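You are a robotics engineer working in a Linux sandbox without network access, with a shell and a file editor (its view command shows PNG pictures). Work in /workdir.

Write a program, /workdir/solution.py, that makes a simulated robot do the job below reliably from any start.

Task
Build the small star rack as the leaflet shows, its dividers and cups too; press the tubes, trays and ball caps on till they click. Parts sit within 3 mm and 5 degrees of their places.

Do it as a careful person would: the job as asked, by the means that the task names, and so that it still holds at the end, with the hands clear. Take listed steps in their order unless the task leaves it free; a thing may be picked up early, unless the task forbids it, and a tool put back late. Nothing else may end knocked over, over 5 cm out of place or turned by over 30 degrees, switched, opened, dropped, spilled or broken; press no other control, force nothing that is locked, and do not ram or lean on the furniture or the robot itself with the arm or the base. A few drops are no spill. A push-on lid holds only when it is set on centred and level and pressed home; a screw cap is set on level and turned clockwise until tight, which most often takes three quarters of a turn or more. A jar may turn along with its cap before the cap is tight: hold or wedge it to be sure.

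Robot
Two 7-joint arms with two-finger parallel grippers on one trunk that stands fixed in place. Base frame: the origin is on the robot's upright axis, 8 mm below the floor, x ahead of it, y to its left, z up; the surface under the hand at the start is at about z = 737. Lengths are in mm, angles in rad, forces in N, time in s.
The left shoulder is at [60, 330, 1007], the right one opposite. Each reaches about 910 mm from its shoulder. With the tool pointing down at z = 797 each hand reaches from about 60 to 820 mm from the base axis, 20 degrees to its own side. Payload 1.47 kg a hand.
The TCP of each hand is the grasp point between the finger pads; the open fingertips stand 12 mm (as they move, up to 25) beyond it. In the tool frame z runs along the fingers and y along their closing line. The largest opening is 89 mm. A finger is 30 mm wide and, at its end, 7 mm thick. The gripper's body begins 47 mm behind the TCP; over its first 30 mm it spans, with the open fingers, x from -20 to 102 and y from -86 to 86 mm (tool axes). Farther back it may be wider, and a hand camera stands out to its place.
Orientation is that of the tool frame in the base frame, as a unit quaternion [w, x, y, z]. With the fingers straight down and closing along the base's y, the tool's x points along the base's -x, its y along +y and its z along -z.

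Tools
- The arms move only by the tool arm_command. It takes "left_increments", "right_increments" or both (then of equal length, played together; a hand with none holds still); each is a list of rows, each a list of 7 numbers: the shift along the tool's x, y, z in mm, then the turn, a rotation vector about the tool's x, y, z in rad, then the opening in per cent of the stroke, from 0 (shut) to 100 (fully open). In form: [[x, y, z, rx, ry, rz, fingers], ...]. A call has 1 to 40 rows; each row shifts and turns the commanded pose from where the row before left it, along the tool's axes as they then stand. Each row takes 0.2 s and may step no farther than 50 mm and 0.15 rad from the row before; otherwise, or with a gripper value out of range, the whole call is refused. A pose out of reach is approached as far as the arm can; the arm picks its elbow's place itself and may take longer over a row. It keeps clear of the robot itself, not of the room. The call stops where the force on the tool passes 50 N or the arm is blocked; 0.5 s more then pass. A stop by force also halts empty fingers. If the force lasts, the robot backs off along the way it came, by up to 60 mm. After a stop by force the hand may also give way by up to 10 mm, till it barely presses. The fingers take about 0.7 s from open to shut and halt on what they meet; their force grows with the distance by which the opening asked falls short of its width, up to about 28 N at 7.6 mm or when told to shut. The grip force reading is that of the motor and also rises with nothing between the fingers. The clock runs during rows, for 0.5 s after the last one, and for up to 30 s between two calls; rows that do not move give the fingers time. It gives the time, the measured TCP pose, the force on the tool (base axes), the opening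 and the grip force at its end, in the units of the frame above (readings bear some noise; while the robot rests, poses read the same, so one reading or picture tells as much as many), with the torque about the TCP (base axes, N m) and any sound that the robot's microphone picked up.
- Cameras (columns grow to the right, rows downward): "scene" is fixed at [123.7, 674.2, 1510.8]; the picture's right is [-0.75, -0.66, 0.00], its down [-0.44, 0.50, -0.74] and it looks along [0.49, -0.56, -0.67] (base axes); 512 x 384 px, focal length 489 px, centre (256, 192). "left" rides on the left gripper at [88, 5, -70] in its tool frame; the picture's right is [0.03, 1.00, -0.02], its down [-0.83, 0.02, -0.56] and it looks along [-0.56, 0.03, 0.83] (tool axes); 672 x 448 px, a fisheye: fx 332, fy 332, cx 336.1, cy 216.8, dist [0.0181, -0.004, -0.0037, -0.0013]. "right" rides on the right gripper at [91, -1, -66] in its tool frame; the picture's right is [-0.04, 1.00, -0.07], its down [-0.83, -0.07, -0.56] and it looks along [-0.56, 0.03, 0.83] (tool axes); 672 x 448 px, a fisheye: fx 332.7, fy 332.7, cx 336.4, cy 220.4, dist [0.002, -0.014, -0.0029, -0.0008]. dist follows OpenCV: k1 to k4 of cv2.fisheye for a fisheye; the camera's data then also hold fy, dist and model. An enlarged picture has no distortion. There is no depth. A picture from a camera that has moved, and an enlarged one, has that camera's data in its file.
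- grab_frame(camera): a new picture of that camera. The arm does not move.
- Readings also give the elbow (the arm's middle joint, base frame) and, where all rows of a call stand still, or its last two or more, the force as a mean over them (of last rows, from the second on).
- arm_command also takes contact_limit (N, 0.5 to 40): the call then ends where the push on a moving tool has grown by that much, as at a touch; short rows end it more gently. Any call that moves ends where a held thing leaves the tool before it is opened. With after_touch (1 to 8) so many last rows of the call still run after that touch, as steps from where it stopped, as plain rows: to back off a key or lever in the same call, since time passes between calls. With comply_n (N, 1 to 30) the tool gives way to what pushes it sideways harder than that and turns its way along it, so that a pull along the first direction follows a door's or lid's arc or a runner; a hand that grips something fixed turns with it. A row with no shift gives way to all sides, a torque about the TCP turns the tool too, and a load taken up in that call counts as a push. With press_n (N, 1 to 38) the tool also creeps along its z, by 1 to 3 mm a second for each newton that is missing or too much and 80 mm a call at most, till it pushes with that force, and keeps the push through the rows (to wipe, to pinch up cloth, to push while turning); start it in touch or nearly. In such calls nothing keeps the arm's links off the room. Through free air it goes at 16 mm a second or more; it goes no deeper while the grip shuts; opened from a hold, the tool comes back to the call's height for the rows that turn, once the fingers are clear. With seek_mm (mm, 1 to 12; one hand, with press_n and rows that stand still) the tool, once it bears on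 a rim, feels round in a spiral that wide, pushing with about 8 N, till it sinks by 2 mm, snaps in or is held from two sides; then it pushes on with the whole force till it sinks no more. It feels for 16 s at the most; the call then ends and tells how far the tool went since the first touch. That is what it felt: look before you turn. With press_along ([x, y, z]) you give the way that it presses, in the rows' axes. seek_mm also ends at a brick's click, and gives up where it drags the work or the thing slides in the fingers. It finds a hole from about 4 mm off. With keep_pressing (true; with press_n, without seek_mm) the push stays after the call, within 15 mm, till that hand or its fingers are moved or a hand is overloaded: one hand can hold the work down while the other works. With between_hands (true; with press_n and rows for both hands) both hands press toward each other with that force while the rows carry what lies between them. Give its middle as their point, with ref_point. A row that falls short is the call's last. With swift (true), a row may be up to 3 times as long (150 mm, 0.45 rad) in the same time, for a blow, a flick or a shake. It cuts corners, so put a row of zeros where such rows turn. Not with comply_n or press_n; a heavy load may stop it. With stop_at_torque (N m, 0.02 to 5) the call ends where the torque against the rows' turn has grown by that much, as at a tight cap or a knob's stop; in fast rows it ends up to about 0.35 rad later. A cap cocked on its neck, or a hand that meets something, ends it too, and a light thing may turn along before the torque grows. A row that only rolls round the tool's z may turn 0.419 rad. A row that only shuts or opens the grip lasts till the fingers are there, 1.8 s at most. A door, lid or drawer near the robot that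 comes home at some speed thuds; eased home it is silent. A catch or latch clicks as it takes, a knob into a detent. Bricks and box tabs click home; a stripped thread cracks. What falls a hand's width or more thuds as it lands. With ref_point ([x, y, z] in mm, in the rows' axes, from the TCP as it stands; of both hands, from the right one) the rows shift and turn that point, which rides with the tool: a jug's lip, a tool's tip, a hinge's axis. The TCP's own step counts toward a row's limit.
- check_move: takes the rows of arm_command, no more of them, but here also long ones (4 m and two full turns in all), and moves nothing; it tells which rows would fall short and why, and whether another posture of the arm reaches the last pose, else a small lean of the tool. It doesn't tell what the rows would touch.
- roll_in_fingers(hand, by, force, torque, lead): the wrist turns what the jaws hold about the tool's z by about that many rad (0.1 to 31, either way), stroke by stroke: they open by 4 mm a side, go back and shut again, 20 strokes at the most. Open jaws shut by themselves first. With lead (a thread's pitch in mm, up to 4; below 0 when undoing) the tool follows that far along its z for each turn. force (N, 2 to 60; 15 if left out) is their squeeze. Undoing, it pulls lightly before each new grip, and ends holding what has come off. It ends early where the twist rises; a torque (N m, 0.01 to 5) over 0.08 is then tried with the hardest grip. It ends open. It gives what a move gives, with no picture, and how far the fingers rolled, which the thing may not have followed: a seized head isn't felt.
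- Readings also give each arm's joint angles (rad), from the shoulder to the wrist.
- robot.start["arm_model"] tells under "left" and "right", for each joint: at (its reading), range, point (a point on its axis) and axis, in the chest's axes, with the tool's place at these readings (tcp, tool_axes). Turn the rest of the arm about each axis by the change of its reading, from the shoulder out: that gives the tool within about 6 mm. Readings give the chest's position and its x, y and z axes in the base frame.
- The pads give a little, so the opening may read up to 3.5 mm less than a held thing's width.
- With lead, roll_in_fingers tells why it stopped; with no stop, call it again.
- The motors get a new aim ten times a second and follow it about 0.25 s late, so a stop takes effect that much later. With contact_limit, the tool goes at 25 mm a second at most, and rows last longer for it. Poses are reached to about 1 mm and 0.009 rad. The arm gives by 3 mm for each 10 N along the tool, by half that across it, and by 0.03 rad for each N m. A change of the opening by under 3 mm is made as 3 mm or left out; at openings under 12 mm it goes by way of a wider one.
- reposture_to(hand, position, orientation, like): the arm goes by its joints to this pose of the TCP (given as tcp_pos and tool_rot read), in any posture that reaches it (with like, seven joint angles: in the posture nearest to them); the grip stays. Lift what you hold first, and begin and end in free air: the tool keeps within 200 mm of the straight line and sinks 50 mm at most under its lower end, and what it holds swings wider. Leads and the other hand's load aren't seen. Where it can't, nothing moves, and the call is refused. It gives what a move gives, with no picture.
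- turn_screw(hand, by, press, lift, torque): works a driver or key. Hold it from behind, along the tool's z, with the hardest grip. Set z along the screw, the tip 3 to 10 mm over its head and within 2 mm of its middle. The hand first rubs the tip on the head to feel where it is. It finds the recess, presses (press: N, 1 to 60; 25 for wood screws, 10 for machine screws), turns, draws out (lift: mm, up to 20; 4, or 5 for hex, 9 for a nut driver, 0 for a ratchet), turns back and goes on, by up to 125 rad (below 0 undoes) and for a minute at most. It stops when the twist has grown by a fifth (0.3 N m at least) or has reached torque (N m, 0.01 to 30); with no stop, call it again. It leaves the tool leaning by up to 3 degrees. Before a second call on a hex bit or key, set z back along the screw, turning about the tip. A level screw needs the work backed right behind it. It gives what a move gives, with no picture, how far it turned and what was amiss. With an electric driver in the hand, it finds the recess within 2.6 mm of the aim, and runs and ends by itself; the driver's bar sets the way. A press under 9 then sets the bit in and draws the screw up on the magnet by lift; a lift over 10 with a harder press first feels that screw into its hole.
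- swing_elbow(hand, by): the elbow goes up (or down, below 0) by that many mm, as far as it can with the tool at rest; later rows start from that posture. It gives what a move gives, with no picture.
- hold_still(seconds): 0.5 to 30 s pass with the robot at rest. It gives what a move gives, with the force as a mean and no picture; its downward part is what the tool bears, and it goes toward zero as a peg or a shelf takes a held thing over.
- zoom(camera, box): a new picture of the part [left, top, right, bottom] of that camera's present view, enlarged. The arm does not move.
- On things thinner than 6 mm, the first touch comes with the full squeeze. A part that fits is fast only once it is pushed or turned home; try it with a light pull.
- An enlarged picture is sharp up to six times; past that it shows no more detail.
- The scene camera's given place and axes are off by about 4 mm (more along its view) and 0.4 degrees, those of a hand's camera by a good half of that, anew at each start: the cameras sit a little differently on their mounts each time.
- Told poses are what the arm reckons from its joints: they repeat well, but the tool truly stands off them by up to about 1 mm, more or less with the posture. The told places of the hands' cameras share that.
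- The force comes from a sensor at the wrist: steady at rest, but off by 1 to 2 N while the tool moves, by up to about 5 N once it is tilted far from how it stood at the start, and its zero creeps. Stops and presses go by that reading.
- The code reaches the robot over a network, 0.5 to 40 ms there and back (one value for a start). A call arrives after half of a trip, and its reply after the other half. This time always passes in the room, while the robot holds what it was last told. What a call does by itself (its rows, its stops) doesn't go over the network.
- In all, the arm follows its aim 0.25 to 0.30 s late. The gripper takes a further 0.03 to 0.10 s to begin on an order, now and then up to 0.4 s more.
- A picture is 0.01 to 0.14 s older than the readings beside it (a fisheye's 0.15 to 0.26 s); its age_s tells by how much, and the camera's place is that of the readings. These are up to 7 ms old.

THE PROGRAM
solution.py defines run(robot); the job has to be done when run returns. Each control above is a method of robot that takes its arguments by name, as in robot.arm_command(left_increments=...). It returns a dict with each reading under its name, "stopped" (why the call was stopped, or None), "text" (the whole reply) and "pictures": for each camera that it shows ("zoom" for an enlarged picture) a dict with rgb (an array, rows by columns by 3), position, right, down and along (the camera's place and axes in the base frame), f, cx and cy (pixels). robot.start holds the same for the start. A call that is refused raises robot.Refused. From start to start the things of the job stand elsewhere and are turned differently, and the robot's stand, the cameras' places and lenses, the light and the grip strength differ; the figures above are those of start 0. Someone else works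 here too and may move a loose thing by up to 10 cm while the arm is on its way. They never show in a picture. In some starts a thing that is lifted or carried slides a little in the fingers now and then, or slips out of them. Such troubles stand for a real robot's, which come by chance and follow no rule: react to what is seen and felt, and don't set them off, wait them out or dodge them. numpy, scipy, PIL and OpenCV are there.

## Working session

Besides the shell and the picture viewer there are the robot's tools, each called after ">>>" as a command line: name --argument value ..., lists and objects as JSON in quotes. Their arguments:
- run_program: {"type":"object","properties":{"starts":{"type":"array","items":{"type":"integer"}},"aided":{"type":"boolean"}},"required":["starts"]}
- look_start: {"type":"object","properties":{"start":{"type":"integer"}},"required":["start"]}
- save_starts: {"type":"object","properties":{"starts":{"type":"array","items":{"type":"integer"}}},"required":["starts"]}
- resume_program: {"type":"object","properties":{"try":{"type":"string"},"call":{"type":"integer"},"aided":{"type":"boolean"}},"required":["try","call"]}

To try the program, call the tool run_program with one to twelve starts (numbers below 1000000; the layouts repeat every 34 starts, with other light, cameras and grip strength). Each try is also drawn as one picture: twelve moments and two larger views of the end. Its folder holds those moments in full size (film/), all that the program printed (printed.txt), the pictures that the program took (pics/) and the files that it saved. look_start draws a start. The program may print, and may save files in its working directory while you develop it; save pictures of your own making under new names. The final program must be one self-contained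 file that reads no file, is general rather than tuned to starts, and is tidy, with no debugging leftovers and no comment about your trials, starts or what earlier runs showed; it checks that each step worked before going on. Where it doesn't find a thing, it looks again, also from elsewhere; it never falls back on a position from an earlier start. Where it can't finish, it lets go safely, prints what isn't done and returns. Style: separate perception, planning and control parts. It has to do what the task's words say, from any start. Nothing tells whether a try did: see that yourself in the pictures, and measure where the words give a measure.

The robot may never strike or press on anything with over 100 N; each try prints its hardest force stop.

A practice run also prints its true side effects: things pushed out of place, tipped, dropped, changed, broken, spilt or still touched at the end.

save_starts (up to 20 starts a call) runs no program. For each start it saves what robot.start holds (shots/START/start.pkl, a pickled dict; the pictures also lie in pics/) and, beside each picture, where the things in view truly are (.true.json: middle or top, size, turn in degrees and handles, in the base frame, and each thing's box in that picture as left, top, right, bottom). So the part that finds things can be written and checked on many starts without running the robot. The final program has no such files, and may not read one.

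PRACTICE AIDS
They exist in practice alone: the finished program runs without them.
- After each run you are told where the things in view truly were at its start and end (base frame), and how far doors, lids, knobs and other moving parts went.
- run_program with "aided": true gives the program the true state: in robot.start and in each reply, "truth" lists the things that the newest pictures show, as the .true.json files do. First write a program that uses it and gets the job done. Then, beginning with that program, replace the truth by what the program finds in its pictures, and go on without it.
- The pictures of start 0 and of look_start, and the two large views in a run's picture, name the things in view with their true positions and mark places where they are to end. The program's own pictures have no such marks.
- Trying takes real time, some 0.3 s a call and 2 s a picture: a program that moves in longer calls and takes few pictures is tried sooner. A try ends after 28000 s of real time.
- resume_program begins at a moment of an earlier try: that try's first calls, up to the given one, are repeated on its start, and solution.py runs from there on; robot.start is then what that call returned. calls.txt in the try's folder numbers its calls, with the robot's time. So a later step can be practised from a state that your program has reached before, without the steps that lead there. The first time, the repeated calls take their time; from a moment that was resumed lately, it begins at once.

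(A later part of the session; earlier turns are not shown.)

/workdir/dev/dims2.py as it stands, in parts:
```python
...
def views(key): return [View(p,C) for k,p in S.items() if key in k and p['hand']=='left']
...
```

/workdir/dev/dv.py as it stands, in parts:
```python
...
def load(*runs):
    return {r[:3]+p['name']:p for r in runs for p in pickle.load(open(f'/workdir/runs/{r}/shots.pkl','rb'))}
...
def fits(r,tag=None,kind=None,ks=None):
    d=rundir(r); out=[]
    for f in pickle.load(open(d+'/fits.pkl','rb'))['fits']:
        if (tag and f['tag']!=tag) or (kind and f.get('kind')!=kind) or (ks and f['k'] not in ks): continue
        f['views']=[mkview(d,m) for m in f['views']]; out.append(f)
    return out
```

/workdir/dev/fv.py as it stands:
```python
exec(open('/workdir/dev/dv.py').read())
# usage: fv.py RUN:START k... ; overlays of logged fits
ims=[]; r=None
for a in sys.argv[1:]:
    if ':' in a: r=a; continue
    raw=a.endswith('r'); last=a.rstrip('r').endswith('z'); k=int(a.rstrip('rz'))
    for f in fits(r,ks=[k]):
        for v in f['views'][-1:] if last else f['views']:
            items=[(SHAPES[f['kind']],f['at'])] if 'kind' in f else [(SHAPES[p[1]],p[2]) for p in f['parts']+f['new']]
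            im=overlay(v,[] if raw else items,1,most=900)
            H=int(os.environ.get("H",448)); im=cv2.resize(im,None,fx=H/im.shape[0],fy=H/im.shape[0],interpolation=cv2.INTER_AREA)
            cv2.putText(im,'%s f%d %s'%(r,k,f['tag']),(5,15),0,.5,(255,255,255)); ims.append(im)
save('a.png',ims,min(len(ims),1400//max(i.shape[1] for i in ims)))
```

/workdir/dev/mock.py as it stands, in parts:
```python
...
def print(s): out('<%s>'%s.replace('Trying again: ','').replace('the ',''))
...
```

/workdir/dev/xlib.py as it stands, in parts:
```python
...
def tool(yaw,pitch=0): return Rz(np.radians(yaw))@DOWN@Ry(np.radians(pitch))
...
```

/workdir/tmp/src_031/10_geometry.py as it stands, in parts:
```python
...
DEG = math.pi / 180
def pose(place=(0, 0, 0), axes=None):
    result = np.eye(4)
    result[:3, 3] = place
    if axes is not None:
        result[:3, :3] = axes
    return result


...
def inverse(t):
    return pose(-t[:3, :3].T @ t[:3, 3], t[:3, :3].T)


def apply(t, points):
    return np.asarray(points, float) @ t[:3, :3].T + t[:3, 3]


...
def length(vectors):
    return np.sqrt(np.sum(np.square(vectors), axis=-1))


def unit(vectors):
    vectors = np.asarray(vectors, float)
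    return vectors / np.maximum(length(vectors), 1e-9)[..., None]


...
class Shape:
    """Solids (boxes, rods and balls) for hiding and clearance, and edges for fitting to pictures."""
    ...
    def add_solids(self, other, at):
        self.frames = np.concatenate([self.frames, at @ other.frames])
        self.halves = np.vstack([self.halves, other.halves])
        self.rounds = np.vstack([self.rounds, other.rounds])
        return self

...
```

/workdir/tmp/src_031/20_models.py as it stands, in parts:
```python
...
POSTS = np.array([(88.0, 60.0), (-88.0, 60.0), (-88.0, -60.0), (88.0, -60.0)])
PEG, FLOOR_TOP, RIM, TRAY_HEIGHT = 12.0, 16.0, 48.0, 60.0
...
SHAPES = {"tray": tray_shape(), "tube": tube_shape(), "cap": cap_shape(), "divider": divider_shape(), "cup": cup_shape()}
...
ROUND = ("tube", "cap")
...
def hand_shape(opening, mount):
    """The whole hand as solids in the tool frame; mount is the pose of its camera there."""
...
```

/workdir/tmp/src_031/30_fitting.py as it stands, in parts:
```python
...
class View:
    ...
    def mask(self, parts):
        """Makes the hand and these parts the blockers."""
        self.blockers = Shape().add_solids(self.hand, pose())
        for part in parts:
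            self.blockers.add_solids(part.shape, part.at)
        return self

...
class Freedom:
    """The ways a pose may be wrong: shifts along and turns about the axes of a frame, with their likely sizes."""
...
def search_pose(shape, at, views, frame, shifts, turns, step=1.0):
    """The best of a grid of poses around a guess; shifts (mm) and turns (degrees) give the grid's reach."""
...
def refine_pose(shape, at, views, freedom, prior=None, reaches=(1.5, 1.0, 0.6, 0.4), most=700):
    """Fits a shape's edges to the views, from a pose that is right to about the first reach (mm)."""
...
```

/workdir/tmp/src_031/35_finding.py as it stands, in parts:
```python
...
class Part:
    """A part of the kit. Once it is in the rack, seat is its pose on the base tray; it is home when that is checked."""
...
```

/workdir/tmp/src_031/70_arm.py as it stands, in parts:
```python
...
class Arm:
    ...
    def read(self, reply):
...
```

View /workdir/tmp/a.png

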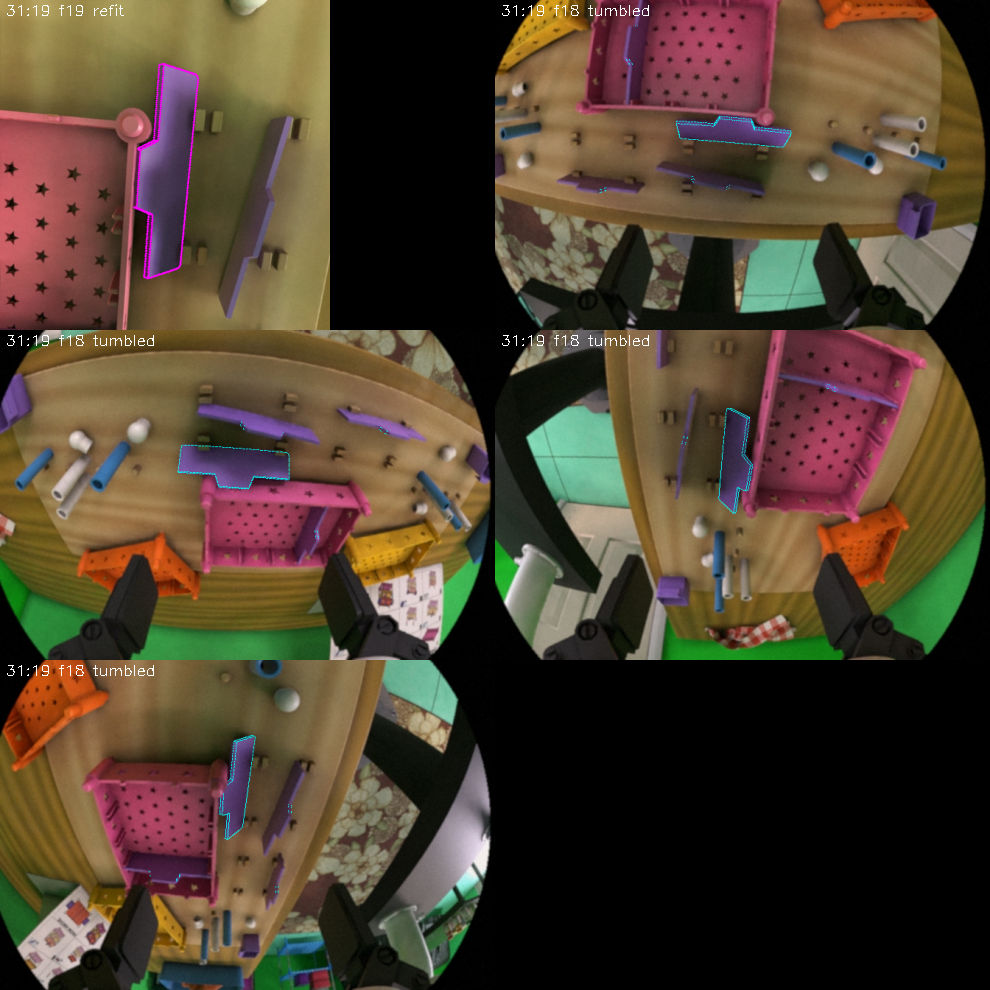

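```bash
cd /workdir && grep -H "RECOVER\|HEARD thud\|STOP" runs/031_start{1,3,12,15,16,17,18}/log.txt | sed -E 's/runs.031_start//; s/.log.txt//; s/ +/ /g' | cut -c1-130; ./lg 31 12 700 790 | cut -c1-150 | grep -v "feel\|settle\| F \|PRESS\|FINISH" | tail -22
```

```text
1: 920.6 #676 STOP stopped in row 20 (left hand): the held thing left the tool; the commanded pose is now the measured one
1: 920.6 #676 RECOVER the white cap is not in the left hand
12: 765.7 #575 RECOVER no hand can get at the white cap
12: 999.6 #720 RECOVER the white cap does not lie as it seemed to
12:1072.7 #763 RECOVER the white cap does not lie as it seemed to
12:1317.8 #906 RECOVER the white cap can't be brought to its place
12:1563.9 #1051 RECOVER the white cap can't be brought to its place
12:1799.7 #1184 RECOVER the white cap can't be brought to its place
15: 757.2 #584 RECOVER the white cap is not in the left hand
18: 879.1 #704 RECOVER the white cap does not go into its place
18:1138.5 #870 RECOVER the purple cup is not in the right hand
 709.3 #548 == STEP 9 white cap cpu 60
 709.3 #548 pick? white cap [296 -169 745.] right grasp 6 w21 lean 12 slant 0.00 cost 2.2
 721.2 #555 refit white cap f99 True s0.72 [275.1 -165 751.4] tilt 125 moved [-21 3.8 19.3] r[-123.6 16.6 1.]
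 721.2 #555 pick? white cap [276 -155 744.] None
 721.2 #555 RELAY white cap
 721.2 #555 pick? white cap [276 -155 744.] right grasp 10 w21 lean 35 slant 0.00 cost 5.0
 732.1 #559 refit white cap f100 True s0.93 [301.3 -170 757.9] tilt 158 moved [26.2 -5 6.6] r[-41.5 76.5 -132.4]
 732.1 #559 pick? white cap [297 -171 746.] None
 732.1 #559 MAKE_ROOM white cap
 732.1 #559 RELAY white cap
 732.1 #559 pick? white cap [329 -262 749.] right grasp 30 w21 lean 49 slant 0.00 cost 4.6
 747.3 #563 refit white cap f101 True s0.98 [335.8 -272.6 747.8] tilt 83 moved [0.1 0.5 0.5] r[63 -101.1 -14.3]
 747.3 #563 pick? white cap [329 -262 749.] None
 747.3 #563 DRAG
 747.3 #563 STUDY
 765.7 #575 tumbled f102 white [296.7 -170.7 746.3] white cap [292 -171 746.] t151 s0.52
 765.7 #575 RECOVER no hand can get at the white cap
 765.7 #575 == STEP 9 white cap cpu 81
 777.3 #580 refit white cap f103 True s0.97 [486.8 226.5 747.8] tilt 83 moved [-1 -1.1 0.4] r[-130.3 -72 18.4]
 777.3 #580 pick? white cap [476 220 749.] left grasp 14 w21 lean 25 slant -0.00 cost 4.7
 784.1 #584 refit white cap f104 True s0.97 [487.1 226.2 747.8] tilt 83 moved [0.3 -0.3 0.] r[0 0 -0.3]
 784.1 #584 pick? white cap [476 220 749.] left grasp 14 w21 lean 25 slant -0.00 cost 4.2
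```

```bash
cd /workdir && ./lg 31 12 880 1200 | cut -c1-140 | grep  "refit\|grasp\|held\|RECOVER\|tumbled\|find" | awk '!(/pick/ && last~/pick/) {print} {last=$0}' | head -60
```

```text
 896.6 #660 refit white cap f116 True s0.91 [300.8 -168.9 757.2] tilt 158 moved [14.3 3.7 0.2] r[-13.4 42.7 57.6]
 896.6 #660 pick? white cap [296 -170 746.] right grasp 0 w21 lean 22 slant 0.00 cost 3.0
 906.0 #664 refit white cap f117 True s0.90 [300.3 -169.5 757.1] tilt 158 moved [-0.5 -0.6 -0.1] r[-1.4 -0.4 -3.4]
 906.0 #664 pick? white cap [296 -170 745.] right grasp 0 w21 lean 22 slant 0.00 cost 2.8
 917.3 #671 held cap f118 s0.80 n242 moved [0.3 0.2 -0.7] r[0.8 0.1 -2.9]
 926.4 #677 held cap f119 s0.85 n244 moved [-0.4 0.4 0.7] r[0.6 2 -147.2]
 941.5 #686 refit white cap f120 True s0.89 [545 -270.6 766.3] tilt 180 moved [1.7 0.4 -0.4] r[-0.7 -0.7 63.8]
 941.5 #686 pick? white cap [545 -271 754.] right grasp 0 w21 lean 0 slant 0.00 cost 1.8
 950.8 #690 refit white cap f121 True s0.91 [545.2 -271.3 766.9] tilt 180 moved [0.2 -0.6 0.6] r[0 0.1 69.9]
 950.8 #690 pick? white cap [545 -271 754.] right grasp 0 w21 lean 0 slant 0.00 cost 1.8
 962.2 #697 held cap f122 s0.67 n241 moved [-4.2 0.3 4.8] r[0 3.5 4.1]
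 967.8 #700 held cap f123 s0.74 n236 moved [1.8 3.3 -3.6] r[1.8 -2.5 52.5]
 981.2 #709 refit white cap f124 False s0.67 [536.3 -274.1 766.] tilt 177 moved [0 0 0.] r[0 0 0.]
 999.6 #720 tumbled f125 white [539.3 -271.3 749.5] None
 999.6 #720 RECOVER the white cap does not lie as it seemed to
1004.5 #723 find f126 white cap [540 -271 752.] t0 missing {}
1004.5 #723 pick? white cap [540 -271 752.] right grasp 2 w21 lean 0 slant -0.00 cost 0.2
1008.1 #727 refit white cap f127 True s0.90 [545.7 -272.2 764.9] tilt 158 moved [5.7 -0.8 25.5] r[-58.1 -147.5 8.7]
1008.1 #727 pick? white cap [541 -272 753.] right grasp 0 w21 lean 7 slant 0.00 cost 1.8
1015.2 #731 refit white cap f128 True s0.86 [545.2 -272.1 765.] tilt 158 moved [-0.5 0.1 0.1] r[12.2 -1.2 30.4]
1015.2 #731 pick? white cap [540 -272 753.] right grasp 0 w21 lean 7 slant -0.00 cost 1.8
1026.5 #738 held cap f129 s0.88 n241 moved [-1.1 0.2 -0.8] r[1 -0.1 -2.]
1032.1 #742 held cap f130 s0.86 n242 moved [0 -0.1 -0.] r[0.2 0.1 -1.1]
1047.0 #751 refit white cap f131 False s0.63 [518.1 -201.5 766.3] tilt 165 moved [0 0 0.] r[0 0 0.]
1072.7 #763 tumbled f132 white [513.4 -200 749.5] white cap [516 -200 755.] t162 s0.73
1072.7 #763 RECOVER the white cap does not lie as it seemed to
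1078.5 #767 refit white cap f133 True s0.90 [519.6 -199.3 765.4] tilt 164 moved [0.2 -0.5 -1.5] r[-37.4 -11 -128.9]
1078.5 #767 pick? white cap [516 -200 753.] right grasp 0 w21 lean 1 slant -0.00 cost 1.9
1087.5 #771 refit white cap f134 True s0.89 [519 -199.2 765.8] tilt 164 moved [-0.7 0.1 0.4] r[0.9 0.5 3.6]
1087.5 #771 pick? white cap [516 -200 754.] right grasp 0 w21 lean 1 slant -0.00 cost 1.8
1098.7 #778 held cap f135 s0.86 n236 moved [-0.2 0.1 0.2] r[-10.1 -0.2 39.1]
1104.9 #782 held cap f136 s0.84 n236 moved [-0.1 0 -0.] r[6.4 0 -23.7]
1120.3 #791 refit white cap f137 True s0.92 [617 -294 764.7] tilt 158 moved [3.8 -4 -1.6] r[-5.1 8.2 -39.9]
1120.3 #791 pick? white cap [613 -292 753.] right grasp 0 w21 lean 7 slant -0.00 cost 1.9
1129.6 #795 refit white cap f138 True s0.87 [616 -293.8 764.9] tilt 158 moved [-1 0.2 0.2] r[1.7 -0.7 4.3]
1129.6 #795 pick? white cap [612 -292 753.] right grasp 0 w21 lean 7 slant 0.00 cost 1.8
1140.7 #802 held cap f139 s0.90 n244 moved [-1.2 0 -0.7] r[-0.7 0.3 1.5]
1147.2 #806 held cap f140 s0.84 n242 moved [-0.1 -0.5 -0.1] r[7 -0.1 -27.1]
1162.6 #815 refit white cap f141 True s0.90 [519.7 -201.2 765.4] tilt 164 moved [2.2 0.9 -0.9] r[-1.7 1.6 2.9]
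1162.6 #815 pick? white cap [516 -202 753.] right grasp 0 w21 lean 1 slant -0.00 cost 1.9
1171.2 #819 refit white cap f142 True s0.86 [518.9 -201.4 765.8] tilt 164 moved [-0.8 -0.2 0.4] r[-1.4 0 -4.9]
1171.2 #819 pick? white cap [515 -202 754.] right grasp 0 w21 lean 1 slant 0.00 cost 1.8
1182.2 #826 held cap f143 s0.84 n237 moved [-0.3 0.1 0.2] r[3.4 -0.2 -17.3]
1187.4 #830 held cap f144 s0.85 n238 moved [0.1 0 -0.1] r[-2.7 0.2 10.6]
```

```bash
cd /workdir && ./lg 31 18 770 880 | grep -v "refit\|settle" | cut -c1-130 | tail -32 | head -24; echo; ./lg 31 1 740 900 | grep "held\|feel . 10\|grasp" | cut -c1-130 | tail -22 | head -19
```

```text
 787.1 #613 feel r 5 left 0.0 off [0.2 -0.7 0.3] r[-0.1 -0.1 -0.1] F [-0.5 -0.5 -1.]
 789.5 #616 held cap f110 s0.82 n190 moved [1.6 -0.4 0.2] r[7.9 8 4.]
 794.5 #618 SEAT
 800.8 #622 rack f111 True s0.84 moved [0.3 0 0.8] r[0.1 -0.1 -0.1] tilt 0.24
 800.8 #622 held cap f112 s0.84 n204 moved [1.8 -0.2 -2.] r[-121.5 6.6 -101.]
 809.1 #630 feel r 10.0 left 9.2 off [0.6 0 9.2] r[0.6 -0.3 0.2] F [-0.9 -0.6 -0.4]
 810.4 #633 rack f113 True s0.85 moved [0 -0.1 -0.3] r[-0.2 0.1 -0.] tilt 0.03
 810.4 #633 held cap f114 s0.83 n214 moved [0.1 0.3 0.] r[-4.2 0.1 -0.7]
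 816.1 #637 feel r 10.0 left 9.3 off [1 -0.6 9.2] r[0.8 0 -0.3] F [-1.3 -0.6 -0.2]
 817.4 #640 rack f115 True s0.82 moved [0 -0.3 -0.1] r[-0.1 0 0.] tilt 0.07
 817.4 #640 held cap f116 s0.87 n190 moved [-0.1 0 -0.1] r[0.1 -0.1 -4.1]
 823.5 #644 feel r 10.0 left 9.4 off [0.5 -0.2 9.4] r[0.2 -0.1 0.3] F [-1.5 -0.2 0.]
 824.9 #647 rack f117 True s0.83 moved [0.2 0 0.1] r[0.1 0 -0.] tilt 0.10
 824.9 #647 held cap f118 s0.80 n194 moved [-0.1 0.2 0.1] r[-7.7 0.4 -5.4]
 830.6 #651 feel r 10.0 left 9.5 off [0.3 -0.7 9.5] r[0.2 -0.6 -0.] F [-0.5 -0.5 -0.5]
 832.0 #654 rack f119 True s0.86 moved [0.1 -0.1 0.1] r[-0.1 0 0.1] tilt 0.08
 832.0 #654 held cap f120 s0.88 n197 moved [0.1 -0.4 -0.1] r[3.2 0 3.6]
 838.3 #659 feel r 10.0 left 9.0 off [0.1 0.3 9.] r[0.1 -0.3 0.1] F [-0.7 -0.2 -0.2]
 839.6 #662 rack f121 True s0.83 moved [-0.2 0.1 0.2] r[0.2 0 0.] tilt 0.11
 839.6 #662 held cap f122 s0.88 n214 moved [0.1 0.1 -0.] r[4.4 0 6.]
 848.2 #670 feel r 10.0 left 9.0 off [0.1 -0.8 9.] r[0.5 -0.6 0.3] F [-1 -0.3 -0.1]
 849.6 #673 rack f123 True s0.85 moved [0.2 0.2 -0.3] r[0 0 0.] tilt 0.08
 849.6 #673 held cap f124 s0.85 n216 moved [-0.2 0.1 0.2] r[-5.3 0 -4.9]
 858.2 #681 feel r 10.0 left 9.3 off [0.1 0 9.3] r[0.6 -0.2 0.2] F [-0.5 -0.3 -0.1]

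 740.1 #546 pick? white cap [347 -77 739.] right grasp 1 w21 lean 0 slant 0.00 cost 2.4
 751.4 #553 held cap f99 s0.92 n159 moved [-0.1 0.2 -0.5] r[-3.7 0.3 0.8]
 764.8 #560 held cap f100 s0.90 n162 moved [0.2 0.7 -0.6] r[-100.9 -0.5 12.8]
 779.0 #569 pick? white cap [523 -168 739.] right grasp 12 w21 lean 41 slant 0.00 cost 2.3
 784.9 #573 pick? white cap [524 -167 744.] right grasp 13 w21 lean 40 slant -0.00 cost 2.2
 795.2 #580 held cap f103 s0.84 n212 moved [-0.9 -0.3 1.4] r[6.2 -1.6 5.6]
 803.5 #584 held cap f105 s0.90 n208 moved [-1.9 0.4 2.3] r[106.3 0.2 94.]
 810.5 #590 feel r 10.0 left 9.4 off [0.8 -0.1 9.4] r[0.4 -0.1 -0.] F [-0.3 0.6 1.5]
 811.9 #593 held cap f107 s0.92 n210 moved [0 0.4 -0.2] r[2.6 -0.1 2.4]
 818.9 #599 feel r 10.0 left 9.5 off [0.4 0.4 9.5] r[0.1 -0.1 0.3] F [-0.6 0.6 1.8]
 820.3 #602 held cap f109 s0.91 n208 moved [-0.5 0.1 0.5] r[10.7 -0.4 9.9]
 826.0 #606 feel r 10.0 left 9.1 off [-0.1 0.3 9.1] r[0.3 -0.1 -0.2] F [-0.8 -0.2 1.6]
 827.3 #609 held cap f111 s0.91 n210 moved [0.1 -0.4 -0.3] r[-10.6 0.1 -9.6]
 833.7 #614 feel r 10.0 left 9.3 off [1 -0.2 9.3] r[0.2 0.1 -0.] F [-1.2 0.3 1.7]
 835.0 #617 held cap f113 s0.97 n212 moved [-0.1 0.2 0.1] r[2.1 0 2.]
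 842.8 #624 feel r 10.0 left 8.9 off [0.1 -0.9 8.9] r[0.5 -0.1 -0.3] F [-0.6 0.4 1.7]
 845.1 #628 held cap f115 s0.97 n210 moved [-0.1 0 0.1] r[-0.2 0.2 -0.]
 852.9 #635 feel r 10.0 left 8.9 off [0.8 -0.3 8.9] r[0.2 -0.3 -0.2] F [-0.6 0.2 1.5]
 854.2 #638 held cap f117 s0.96 n214 moved [0 0.1 0.] r[2.8 0 2.3]
```

```bash
cd /workdir && H=330 python dev/fv.py 31:18 110z 112z 112zr 122z 31:1 103z 105z 105zr 117z; ./lg 31 1 854 870 | cut -c1-130 | head -8; ./lg 31 18 760 790 | grep "refit\|grasp\|feel" | cut -c1-140
```

```text
 854.2 #638 rack f116 True s0.90 moved [-0.1 -0.3 0.] r[0 0 0.] tilt 0.15
 854.2 #638 held cap f117 s0.96 n214 moved [0 0.1 0.] r[2.8 0 2.3]
 857.4 #641 settle 3 [0.1 0.1 1.9] r[-0.1 0 -0.1]
 860.1 #642 feel r 10.0 left 0.0 off [-0.2 0.1 0.3] r[-0.4 0.4 -0.1] F [-0.7 0.5 1.]
 860.1 #644 held cap f118 s0.97 n118 moved [-1.7 -0.1 1.5] r[-3.8 -3.9 -3.4]
 863.2 #646 FINISH
 863.2 #646 PRESS
 867.7 #649 rack f119 True s0.87 moved [-1.3 1.8 -0.3] r[-0.1 0.2 -0.1] tilt 0.19
 771.7 #605 refit white cap f108 True s0.87 [322.2 -97.1 746.9] tilt 83 moved [0.7 -0.8 0.3] r[-8.4 -103.8 10.7]
 771.7 #605 pick? white cap [321 -110 748.] right grasp 12 w21 lean 41 slant -0.00 cost 7.3
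 778.9 #609 refit white cap f109 True s0.89 [323.4 -97.3 746.9] tilt 83 moved [1.1 -0.1 0.] r[0 0 -0.1]
 778.9 #609 pick? white cap [322 -110 748.] right grasp 12 w21 lean 41 slant 0.00 cost 7.0
 784.9 #611 feel r 5.0 left 0.0 off [0.5 -0.7 0.8] r[-0.1 -0.1 -0.1] F [-0.3 -0.4 -1.]
 787.1 #613 feel r 5 left 0.0 off [0.2 -0.7 0.3] r[-0.1 -0.1 -0.1] F [-0.5 -0.5 -1.]
```

View /workdir/tmp/a.png

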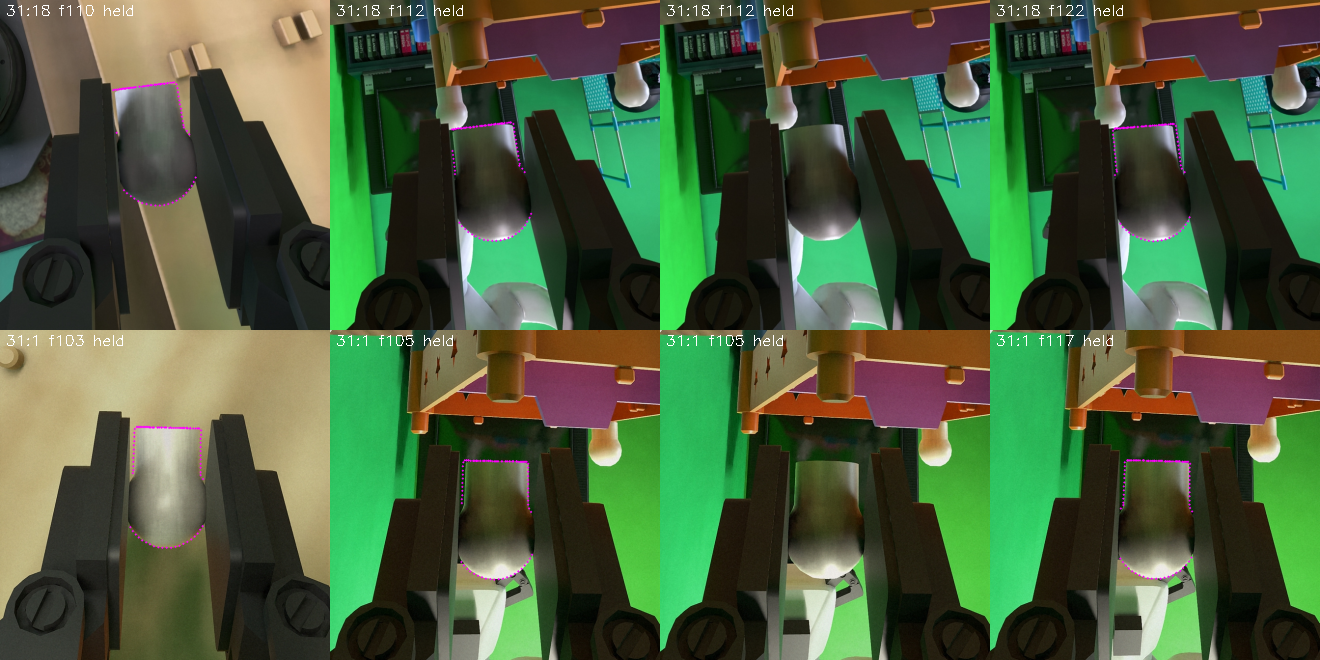

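```bash
cd /workdir && cat src/30_fitting.py | sed -n 95,240p; cat dev/dv.py | head -60
```

```text
def visible_edges(shape, at, view, most):
    """Up to so many edge points of a shape that a view shows, with their tangents, in the shape's frame."""
    eye = apply(inverse(at), view.eye)
    points, tangents = shape.outline(eye)
    facing = length(np.cross(unit(points - eye), tangents)) > 0.3
    chosen = np.flatnonzero(view.holds(view.project(apply(at, points)), 5) & facing)
    chosen = np.random.default_rng(0).permutation(chosen)[:2 * most]
    chosen = chosen[~shape.hides(points[chosen], eye)]
    chosen = chosen[~view.blockers.hides(apply(at, points[chosen]), view.eye, 1.0)][:most]
    return points[chosen], tangents[chosen]


def edge_geometry(view, points, tangents):
    """Pixels of edge points, their normals in the picture, and the points' slopes."""
    slopes = view.slopes(points)
    along = unit((slopes @ tangents[..., None])[..., 0])
    return view.project(points), along[:, ::-1] * (1, -1), slopes


def find_edges(view, pixels, normals, reach):
    """Offset along each normal to the likeliest edge within reach (px), and how clear that edge is (0 to 1)."""
    offsets = np.arange(-math.ceil(2 * reach) - 2, math.ceil(2 * reach) + 3) * 0.5
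    line = pixels[:, None] + offsets[:, None] * normals[:, None]
    aside = (normals[:, ::-1] * (1, -1))[:, None]
    profile = sum(sample(view.tones, line + k * aside, cv2.INTER_CUBIC) for k in (-1, 0, 1)) / 3
    strength = length(profile[:, 2:] - profile[:, :-2])
    before, middle, after = strength[:, :-2], strength[:, 1:-1], strength[:, 2:]
    offsets = offsets[2:-2]
    merit = np.sqrt(middle) * np.exp(-(offsets / reach) ** 2) * ((middle >= before) & (middle > after))
    rows, best = np.arange(len(pixels)), merit.argmax(1)
    before, middle, after = before[rows, best], middle[rows, best], after[rows, best]
    fine = 0.25 * (before - after) / np.minimum(before - 2 * middle + after, -1e-6)
    clear = middle ** 2 / (middle ** 2 + 0.25 ** 2) * (merit[rows, best] > 0)
    return offsets[best] + np.clip(fine, -0.25, 0.25), clear


class Freedom:
    """The ways a pose may be wrong: shifts along and turns about the axes of a frame, with their likely sizes."""

    def __init__(self, frame, shifts, turns):
        self.frame = frame
        self.sizes = np.maximum(np.r_[shifts, np.multiply(turns, DEG)], 1e-6)

    def motion(self, change):
        return self.frame @ pose(change[:3], turn(change[3:])) @ inverse(self.frame)

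    def slopes(self, points):
        """How points move with each of the six changes: points by 3 by 6."""
        axes = self.frame[:3, :3]
        turns = np.stack([np.cross(axis, points - self.frame[:3, 3]) for axis in axes.T], -1)
        return np.concatenate([np.broadcast_to(axes, turns.shape), turns], -1)


class Fit:
    """A fitted pose; support is the share of the visible edge points that lie on an edge of the pictures."""

    def __init__(self, at, support=0.0, count=0):
        self.at, self.support, self.count = at, support, count


def search_pose(shape, at, views, frame, shifts, turns, step=1.0):
    """The best of a grid of poses around a guess; shifts (mm) and turns (degrees) give the grid's reach."""
    freedom = Freedom(frame, shifts, turns)
    seen = [(view, *visible_edges(shape, at, view, 300)) for view in views]
    seen = [(view, apply(at, points), tangents @ at[:3, :3].T) for view, points, tangents in seen if len(points) > 5]
    if not seen:
        return at
    levers = np.sqrt(np.mean(np.sum(freedom.slopes(np.vstack([s[1] for s in seen])) ** 2, 1), 0))
    reaches = np.r_[shifts, np.multiply(turns, DEG)]
    changes = grid(*[steps(reach, step / max(lever, 1e-3)) for reach, lever in zip(reaches, levers)])
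    score = np.zeros(len(changes))
    for view, points, tangents in seen:
        pixels, normals, slopes = edge_geometry(view, points, tangents)
        moves = (slopes @ freedom.slopes(points)).reshape(-1, 6).astype(np.float32)
        field = cv2.GaussianBlur(view.field(), (0, 0), max(0.5, 0.45 * step * view.scale(points.mean(0))))
        wanted = np.stack([normals[:, 0] ** 2 - normals[:, 1] ** 2, 2 * normals[:, 0] * normals[:, 1]], -1).astype(np.float32)
        for first in range(0, len(changes), 4000):
            batch = changes[first:first + 4000].astype(np.float32)
            moved = (batch @ moves.T).reshape(len(batch), -1, 2) + pixels.astype(np.float32)
            score[first:first + 4000] += sample(field, moved).reshape(len(batch), -1) @ wanted.ravel()
    score *= 1 - 0.03 * np.sum((changes / freedom.sizes) ** 2, 1)
    return freedom.motion(changes[score.argmax()]) @ at


def edge_terms(view, points, tangents, reach):
    """For edge points in the base frame: offsets (px) to the picture's edges, their weights, and their slopes."""
    pixels, normals, slopes = edge_geometry(view, points, tangents)
    reach = max(1.5, reach * view.scale(points.mean(0)))
    offsets, clear = find_edges(view, pixels, normals, reach)
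    return offsets, clear / (1 + (offsets / (0.4 * reach)) ** 2), (normals[:, None] @ slopes)[:, 0]


def edge_support(shape, at, views, most=500, tolerance=0.35):
    """A Fit that tells how much of the shape's outline the views confirm at this pose, within a tolerance (mm)."""
    votes = []
    for view in views:
        points, tangents = visible_edges(shape, at, view, most)
        if len(points):
            points = apply(at, points)
            pixels, normals, _ = edge_geometry(view, points, tangents @ at[:3, :3].T)
            reach = max(1.0, tolerance * view.scale(points.mean(0)))
            offsets, clear = find_edges(view, pixels, normals, 1.5 * reach)
            votes += list(clear * (np.abs(offsets) < reach))
    return Fit(at, float(np.mean(votes)) if votes else 0.0, len(votes))


def refine_pose(shape, at, views, freedom, prior=None, reaches=(1.5, 1.0, 0.6, 0.4), most=700):
    """Fits a shape's edges to the views, from a pose that is right to about the first reach (mm)."""
    prior = at if prior is None else prior
    offset = inverse(freedom.frame) @ at @ inverse(prior) @ freedom.frame
    change = np.r_[offset[:3, 3], turn_of(offset)]
    for reach in reaches:
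        seen = [(view, *visible_edges(shape, at, view, most)) for view in views]
        for _ in range(2):
            normal = np.diag(freedom.sizes ** -2.0)
            pull = -normal @ change
            for view, points, tangents in seen:
                if len(points) > 3:
                    points = apply(at, points)
                    offsets, weights, slopes = edge_terms(view, points, tangents @ at[:3, :3].T, reach)
                    rows = (slopes[:, None] @ freedom.slopes(points))[:, 0]
                    normal = normal + rows.T @ (rows * weights[:, None])
                    pull = pull + rows.T @ (weights * offsets)
            change = change + np.linalg.solve(normal, pull)
            at = freedom.motion(change) @ prior
    return edge_support(shape, at, views)


def register(view, shape, at):
    """Shifts a view's camera so that its picture agrees with a shape at a known pose, and tells whether it does."""
    frame = pose(at[:3, 3], view.camera[:3, :3])
    guess = search_pose(shape, at, [view], frame, (8, 8, 0), (0, 0, 0), 0.7)
    fit = refine_pose(shape, guess, [view], Freedom(frame, (4, 4, 0.5), (0, 0, 0)), at, (1.0, 0.6))
    view.camera = shifted(view.camera, at[:3, 3] - fit.at[:3, 3])
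    return fit.support > 0.42 and fit.count > 50


def calibrate_mount(view, mount, opening):
    """The true pose of a hand's camera in the tool frame, from where its picture shows the fingers."""
    view.camera, fingers = mount, finger_shape(opening)
    found = search_pose(fingers, np.eye(4), [view], mount, (5, 5, 11), (0, 0, 0), 0.6)
    fit = refine_pose(fingers, found, [view], Freedom(mount, [2, 2, 4], [0.15] * 3), np.eye(4), (0.8, 0.6, 0.4))
    return inverse(fit.at) @ mount if fit.support > 0.5 else mount


"""dev helper: loads src parts into one namespace"""
import glob,pickle,json,sys,time,os
for _f in sorted(glob.glob('/workdir/src/*.py')): exec(compile(open(_f).read(),_f,'exec'))
np.set_printoptions(precision=2,suppress=True,linewidth=170)
def load(*runs):
    return {r[:3]+p['name']:p for r in runs for p in pickle.load(open(f'/workdir/runs/{r}/shots.pkl','rb'))}
def save(f,ims,cols=None):
    cols=cols or len(ims); h=max(i.shape[0] for i in ims); w=max(i.shape[1] for i in ims)
    M=np.zeros((h*((len(ims)+cols-1)//cols),w*cols,3),np.uint8)
    for k,i in enumerate(ims): M[k//cols*h:k//cols*h+i.shape[0],k%cols*w:k%cols*w+i.shape[1]]=i if i.ndim==3 else i[...,None]
    cv2.imwrite(f if f[0]=='/' else '/workdir/tmp/'+f,M[...,::-1])
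def overlay(view,items,s=1,crop=None,most=1500):
    im=cv2.resize(view.rgb,None,fx=s,fy=s,interpolation=cv2.INTER_CUBIC); allp=[]
    for k,(sh,at) in enumerate(items):
        p,t=visible_edges(sh,at,view,most)
        if len(p)==0: continue
        u=(view.project(apply(at,p))+0.5)*s-0.5; allp.append(u)
        for q in np.round(u).astype(int): cv2.circle(im,(int(q[0]),int(q[1])),int(im.shape[0]>500)*2,(255,0,255) if im.shape[0]>500 else (0,255,255),-1)
    if crop and allp:
        u=np.vstack(allp); lo=np.maximum(u.min(0)-crop,0).astype(int); hi=(u.max(0)+crop).astype(int); im=im[lo[1]:hi[1],lo[0]:hi[0]]
    return im
def fitdims(make,P,free,obs,iters=8,reaches=None,percam=(0.3,0.03),handeye=True,posesig=None,verbose=True):
    """obs: list of dict(at=pose, views=[View]); fits the dims, the poses, a common hand-eye change and small per-view changes"""
    P=dict(P); reaches=reaches or [2,1.5,1,1,0.7,0.5,0.4,0.4,0.3,0.3]
    views=[v for o in obs for v in o['views']]; nv=len(views); nd=len(free); no=len(obs); n=nd+6*no+6+6*nv
    HE=np.zeros(6); PV=np.zeros((nv,6)); base=[v.camera.copy() for v in views]; P0=dict(P)
    for reach in reaches:
        N=np.zeros((n,n)); g=np.zeros(n); res=[]; j=0
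        for io,o in enumerate(obs):
            at=o['at']; mk=o.get('make',make); sh=mk(P); alt=[mk({**P,k:P[k]+1e-4}) for k in free]
            for v in o['views']:
                eye=apply(inverse(at),v.eye); p,t=sh.outline(eye)
                ok=v.holds(v.project(apply(at,p)),6)&(length(np.cross(unit(p-eye),t))>0.3); idx=np.flatnonzero(ok); idx=idx[~sh.hides(p[idx],eye)]; idx=idx[~v.blockers.hides(apply(at,p[idx]),v.eye,1.0)]
                if len(idx)>5:
                    W=apply(at,p[idx]); off,w,sl=edge_terms(v,W,t[idx]@at[:3,:3].T,reach)
                    J=np.zeros((len(idx),n))
                    for k,a in enumerate(alt):
                        q=a.outline(eye)[0]
                        if len(q)==len(p): J[:,k]=(sl*((q[idx]-p[idx])@at[:3,:3].T)).sum(1)*1e4
                    J[:,nd+6*io:nd+6*io+6]=(sl[:,None]@Freedom(at,[1]*3,[1]*3).slopes(W))[:,0]
                    c=-(sl[:,None]@Freedom(v.camera,[1]*3,[1]*3).slopes(W))[:,0]
                    J[:,nd+6*no:nd+6*no+6]=c; J[:,nd+6*no+6+6*j:nd+6*no+12+6*j]=c
                    w=w*0.2; N+=J.T@(J*w[:,None]); g+=J.T@(w*off); res.append(np.sqrt((w*off**2).sum()/w.sum()))
                j+=1
        sig=np.r_[[3]*nd,np.tile(posesig if posesig is not None else [5,5,5,.05,.05,.1],no),([2]*3+[.005]*3) if handeye else [1e-4]*3+[1e-6]*3,np.tile([percam[0]]*3+[percam[1]*DEG]*3,nv)]
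        cur=np.r_[[P[k]-P0[k] for k in free],np.zeros(6*no),HE,PV.ravel()]
        N+=np.diag(sig**-2.); g-=cur/sig**2; d=np.linalg.solve(N,g)
        for k,name in enumerate(free): P[name]+=d[k]
        for io,o in enumerate(obs): e=d[nd+6*io:nd+6*io+6]; o['at']=o['at']@pose(e[:3],turn(e[3:]))
        HE+=d[nd+6*no:nd+6*no+6]; PV+=d[nd+6*no+6:].reshape(-1,6)
        for v,b,e in zip(views,base,PV): v.camera=b@pose(HE[:3]+e[:3],turn(HE[3:]+e[3:]))
    sd=np.sqrt(np.diag(np.linalg.inv(N)))
    if verbose:
        print('rms',np.round(res,2)); print(' '.join('%s=%.2f(%.2f)'%(k,P[k],s) for k,s in zip(free,sd)))
        print('handeye',HE[:3],HE[3:]/DEG,'perview rms',np.sqrt((PV[:,:3]**2).mean(0)),np.sqrt((PV[:,3:]**2).mean(0))/DEG)
        for o in obs: print('pose',o['at'][:3,3],turn_of(o['at'])/DEG)
    return P,pose(HE[:3],turn(HE[3:])),PV
def survey(run):
    d=pickle.load(open(f'/workdir/runs/{run}/survey.pkl','rb')); views=[]
    for o in d['views']:
```

```bash
cd /workdir && sed -n 60,90p dev/dv.py; cat > dev/t_aim.py <<'E'
"""aiming error of round parts, by the rack as seen after entry"""
exec(open('/workdir/dev/dv.py').read())
rows=[]
for d in sorted(sum([glob.glob('/workdir/runs/%03d_start*'%int(a)) for a in sys.argv[1:]],[])):
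    r='%d:%s'%(int(d.split('/')[-1][:3]),d.split('start')[1]); F=pickle.load(open(d+'/fits.pkl','rb'))['fits']
    for i,f in enumerate(F):
        if f['tag']=='held' and f['kind'] in ROUND and i>3 and F[i-1]['tag']=='held' and F[i-2]['tag']=='rack':
            j=i-2; n=0
            while F[j]['tag']=='rack': j-=2; n+=1
            first=F[j+1]; hover=F[j+3]
            if first['tag']!='held': continue
            g=list(fits(r,ks=[f['k']]))[0]; views=g['views']; tool=views[0].tool; tray=F[i-2]['at']
            for v in views: v.hand=Shape().add_solids(hand_shape(v.opening if hasattr(v,'opening') else f['views'][0]['opening'],f['views'][0]['mount']),tool); v.mask([Part('',f['kind'],f['at'])])
            fr=tray@pose(Z*RIM); gs=search_pose(SHAPES['tray'],tray,views,fr,(3,3,0),(0,0,1.5),.8); fit=refine_pose(SHAPES['tray'],gs,views,Freedom(fr,(3,3,1.5),(.3,.3,1.5)),tray)
            pegs=apply(fit.at,np.c_[POSTS,[RIM+3]*4]); peg=pegs[length(pegs-f['at'][:3,3]).argmin()]
            u=unit(-tool[:3,0]*(1,1,0)); w=np.cross(Z,u)
            def err(ff,key):
                at=tool@inverse(ff['views'][0]['tool'])@ff[key]; m=min([at[:3,3],apply(at,Z*70)] if f['kind']=='tube' else [at[:3,3]],key=lambda p:p[2]); return [(m-peg)@u,(m-peg)@w]
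            nxt=F[i+1] if i+1<len(F) and F[i+1]['tag']=='rack' else None; e2=[np.nan]*2
            if nxt: p2=apply(nxt['at'],np.c_[POSTS,[RIM+3]*4]); p2=p2[length(p2-peg).argmin()]; e2=[(p2-peg)@u,(p2-peg)@w]
            rows.append((r,f['k'],f['kind'],n,math.asin(tool[2,0])/DEG,*err(first,'prior'),*err(first,'at'),*err(hover,'at'),*err(f,'at'),*e2))
pickle.dump(rows,open('/workdir/tmp/aim.pkl','wb'))
for kind,lo,hi in (('tube',-90,-8),('tube',-8,8),('tube',8,90),('cap',-90,-30),('cap',-30,-8),('cap',-8,8),('cap',8,90)):
    A=np.array([x[3:] for x in rows if x[2]==kind and lo<=x[4]<hi])
    if len(A): print(kind,lo,hi,'n',len(A),'retried',(A[:,0]>1).sum(),'\n  mean',np.nanmean(A[:,2:],0),'\n  sd  ',np.nanstd(A[:,2:],0))
for x in rows:
    if x[3]>1: print(x[:4],np.round(x[4:],1))
E
OMP_NUM_THREADS=1 python dev/t_aim.py 25 31
```

```text
    for o in d['views']:
        v=View(o['picture'],inverse(o['told'])@o['mount']); v.tool=v.told@inverse(o['told']); v.hand=Shape().add(hand_shape(o['opening'],o['mount']),v.tool); v.mask([]); v.side=o['side']; views.append(v)
    return views,d
def rundir(r):
    g=glob.glob('/workdir/runs/%03d_start%s'%(int(r.split(':')[0]),r.split(':')[1])); return g[0]
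def mkview(d,m):
    rgb=cv2.imread('%s/v%04d.jpg'%(d,m['n']))[...,::-1].copy(); T=m['told']
    pic=dict(rgb=rgb,right=T[:3,0],down=T[:3,1],along=T[:3,2],position=T[:3,3],f=m['focal'][0],fy=m['focal'][1],cx=m['centre'][0]+.5,cy=m['centre'][1]+.5)
    if m['lens'] is not None: pic.update(dist=m['lens'],model='fisheye')
    v=View(pic); v.camera=m['camera']; v.tool=m['tool']; v.hand.add_solids(hand_shape(m['opening'],m['mount']),v.tool); v.blockers.frames,v.blockers.halves,v.blockers.rounds=m['solids']; v.meta=m
    return v
def fits(r,tag=None,kind=None,ks=None):
    d=rundir(r); out=[]
    for f in pickle.load(open(d+'/fits.pkl','rb'))['fits']:
        if (tag and f['tag']!=tag) or (kind and f.get('kind')!=kind) or (ks and f['k'] not in ks): continue
        f['views']=[mkview(d,m) for m in f['views']]; out.append(f)
    return out
tube -90 -8 n 24 retried 3 
  mean [ 0.15  0.22  0.07 -0.04  0.14 -0.    0.37  0.02 -0.19 -0.05] 
  sd   [0.85 0.5  0.55 0.49 0.43 0.31 1.22 0.28 0.23 0.41]
tube -8 8 n 98 retried 11 
  mean [-0.56  0.55 -0.5   0.65 -0.56  0.6  -0.23  0.64 -0.11 -0.19] 
  sd   [6.03 6.9  5.9  6.83 5.5  6.77 6.03 6.89 0.24 0.27]
tube 8 90 n 4 retried 1 
  mean [-36.34  23.69 -35.95  23.3  -36.16  23.26 -27.2   23.2   -0.24  -0.04] 
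  sd   [62.72 41.22 62.64 40.84 62.54 40.87 47.1  40.75  0.23  0.1 ]
cap -90 -30 n 35 retried 5 
  mean [-0.91  0.1   1.05  0.04  0.06  0.01  0.23  0.06 -0.16 -0.08] 
  sd   [1.55 0.34 1.13 0.27 1.47 0.28 1.22 0.32 0.54 0.29]
cap -30 -8 n 11 retried 0 
  mean [-0.44 -0.17  0.56 -0.18  0.04 -0.14  0.05 -0.13 -0.28  0.19] 
  sd   [0.83 0.25 0.75 0.23 0.36 0.27 0.22 0.26 0.34 0.41]
cap -8 8 n 2 retried 1 
  mean [-56.72  34.95 -58.13  34.28 -58.44  34.38 -58.16  34.36  -0.11  -0.13] 
  sd   [56.21 35.34 58.12 34.7  58.49 34.82 58.2  34.7   0.    0.  ]
cap 8 90 n 1 retried 0 
  mean [-1.29 -0.29 -0.59 -0.1  -0.03  1.01  3.71  0.95   nan   nan] 
  sd   [ 0.  0.  0.  0.  0.  0.  0.  0. nan nan]
('25:1', 70, 'tube', 2) [-14.6   0.1   0.5  -0.5   1.4  -0.    0.5  -0.    0.1  -0.   -0.4]
('25:11', 33, 'tube', 2) [-0.3  0.7  0.4  0.3  0.6  0.   0.5  0.2  0.5  0.   0.3]
('25:2', 41, 'tube', 9) [ -2.8 -59.5  68.3 -58.5  67.8 -54.6  67.2 -59.   68.5   nan   nan]
('25:2', 145, 'cap', 2) [-48.5  -1.4   0.6   1.6   0.4  -0.7   0.2  -0.2   0.4  -0.8   0. ]
('25:5', 151, 'cap', 2) [-49.   -1.1   0.9   1.2   0.7  -0.4   0.5   0.3   0.4  -0.5   0.1]
('25:7', 26, 'tube', 3) [ 0.5 -0.4  1.1 -0.2  0.1 -0.5  0.2  0.   0.3  0.   0.2]
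('25:7', 34, 'tube', 2) [ 0.8 -0.9 -0.5 -0.5  0.4 -0.4  0.1  0.1 -0.   nan  nan]
('25:7', 48, 'tube', 2) [ 0.9 -2.1 -0.8 -0.2 -0.1  0.4 -0.4  0.5 -0.4 -0.4 -0.4]
('25:7', 81, 'tube', 3) [ 0.7  0.4 -1.1  0.2 -1.   0.1 -0.9  0.3 -0.5  0.4 -0.2]
('31:1', 118, 'cap', 7) [-48.4  -5.8  -0.1  -3.6  -0.3  -3.9  -0.6   0.1  -0.   -0.2  -0.4]
('31:12', 62, 'tube', 3) [ 0.9  1.1  0.2  0.1  0.3  0.1  0.3  0.2  0.  -0.3 -0. ]
('31:15', 69, 'tube', 6) [ 0.3 -0.5 -0.4 -0.4 -0.2 -0.5 -0.1 -0.5 -0.2 -0.1 -0.5]
('31:16', 62, 'tube', 4) [ 1.9 -1.7  0.2 -1.1 -0.  -1.  -0.2  0.1 -0.2  0.2 -0.2]
('31:16', 74, 'tube', 4) [-16.1  -1.4   0.1   0.5  -0.6   0.8  -0.6   0.2   0.1  -0.3  -0.1]
('31:17', 104, 'cap', 3) [-41.2  -1.5   0.1   1.5   0.4  -6.5   0.5   0.8   0.5   0.1   0.4]
('31:18', 77, 'tube', 2) [-15.1   0.4   0.5   0.3   0.3   0.1   0.2  -0.5   0.2   0.1  -0.4]
('31:18', 99, 'cap', 3) [-40.2  -1.3  -0.2   0.8  -0.    3.1  -0.3   0.5  -0.1  -0.2  -0.2]
('31:18', 129, 'cap', 9) [  -0.1 -112.9   70.3 -116.2   69.  -116.9   69.2 -116.4   69.1    nan    nan]
('31:3', 69, 'tube', 2) [ 0.5 -0.5 -0.3 -0.1 -0.9 -0.2 -0.8  0.5 -0.2  0.1 -0.6]
('31:39', 61, 'tube', 3) [  26.  -145.    95.1 -144.4   94.  -144.5   94.1 -108.8   93.8    nan    nan]
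('31:7', 59, 'tube', 2) [ 0.6 -0.5  0.8 -0.2  0.2 -0.2  0.2 -0.2  0.4  nan  nan]/workdir/dev/t_aim.py:25: RuntimeWarning: Mean of empty slice
  if len(A): print(kind,lo,hi,'n',len(A),'retried',(A[:,0]>1).sum(),'\n  mean',np.nanmean(A[:,2:],0),'\n  sd  ',np.nanstd(A[:,2:],0))
numpy/lib/_nanfunctions_impl.py:2015: RuntimeWarning: Degrees of freedom <= 0 for slice.
  var = nanvar(a, axis=axis, dtype=dtype, out=out, ddof=ddof,
```

```bash
cd /workdir && W=120 ./lg 31 15 370 440 | grep "settle\|feel . 10\|rack" | head -19; W=120 ./lg 25 2 150 330 | grep "settle\|feel . 10" | head -22 | tail -14
```

```text
 372.8 #272 rack f46 True s0.82 moved [-1.5 0 -0.5] r[-0.1 -0.4 0.1] tilt 0.28
 378.6 #279 settle 7 [0.2 -0.4 -0.] r[-0.1 0.1 -0.]
 387.2 #285 rack f48 True s0.91 moved [0.6 0.1 1.6] r[0 0.2 0.1] tilt 0.15
 416.1 #305 rack f51 True s0.88 moved [-0.5 0.1 -1.2] r[0 0 0.1] tilt 0.14
 422.1 #313 settle 7 [0.1 0 -0.5] r[0.5 0.1 0.1]
 430.5 #317 rack f53 True s0.90 moved [1 0.9 -0.3] r[0 0 0.2] tilt 0.18
 241.0 #153 settle 3 [0 0.1 2.] r[0.2 0.2 -0.]
 244.1 #154 feel r 10.0 left 6.8 off [0.6 0.1 6.8] r[-0.1 -0.1 -0.] F [0 0 0.3]
 251.6 #164 settle 7 [-0.3 0.9 -0.] r[0.1 -0.4 -0.]
 254.4 #165 feel r 10.0 left 6.5 off [0.6 0.5 6.5] r[0.1 -0.4 -0.] F [-0.1 0.3 0.5]
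 260.3 #173 settle 5 [-0.3 -0.2 0.9] r[0 -0.1 0.]
 263.1 #174 feel r 10.0 left 7.7 off [1.5 -0.8 7.5] r[0 -0.1 0.] F [-0.2 0 0.4]
 269.8 #183 settle 6 [0.2 -0.2 -0.4] r[-0.3 -0.4 -0.]
 272.6 #184 feel r 10.0 left 7.1 off [1.2 0.4 7.] r[0 0.1 -0.] F [0.1 0.2 0.5]
 280.1 #194 settle 7 [0.3 0 0.2] r[0.1 0.3 0.1]
 282.8 #195 feel r 10.0 left 6.8 off [0.5 0.1 6.8] r[0.1 0.3 0.1] F [-0.2 0.5 0.5]
 287.2 #201 settle 3 [0.1 -0.2 1.5] r[0.3 0 -0.1]
 290.2 #202 feel r 10.0 left 7.0 off [0.3 0.2 7.] r[0 0 0.] F [0 0.3 0.1]
 324.4 #232 settle 5 [-0.2 0.1 0.3] r[0.2 0.3 0.1]
 327.4 #233 feel r 10.0 left 0.0 off [0.3 0.5 2.6] r[-0.2 -0.1 0.1] F [-1.2 -0.2 4.2]
```

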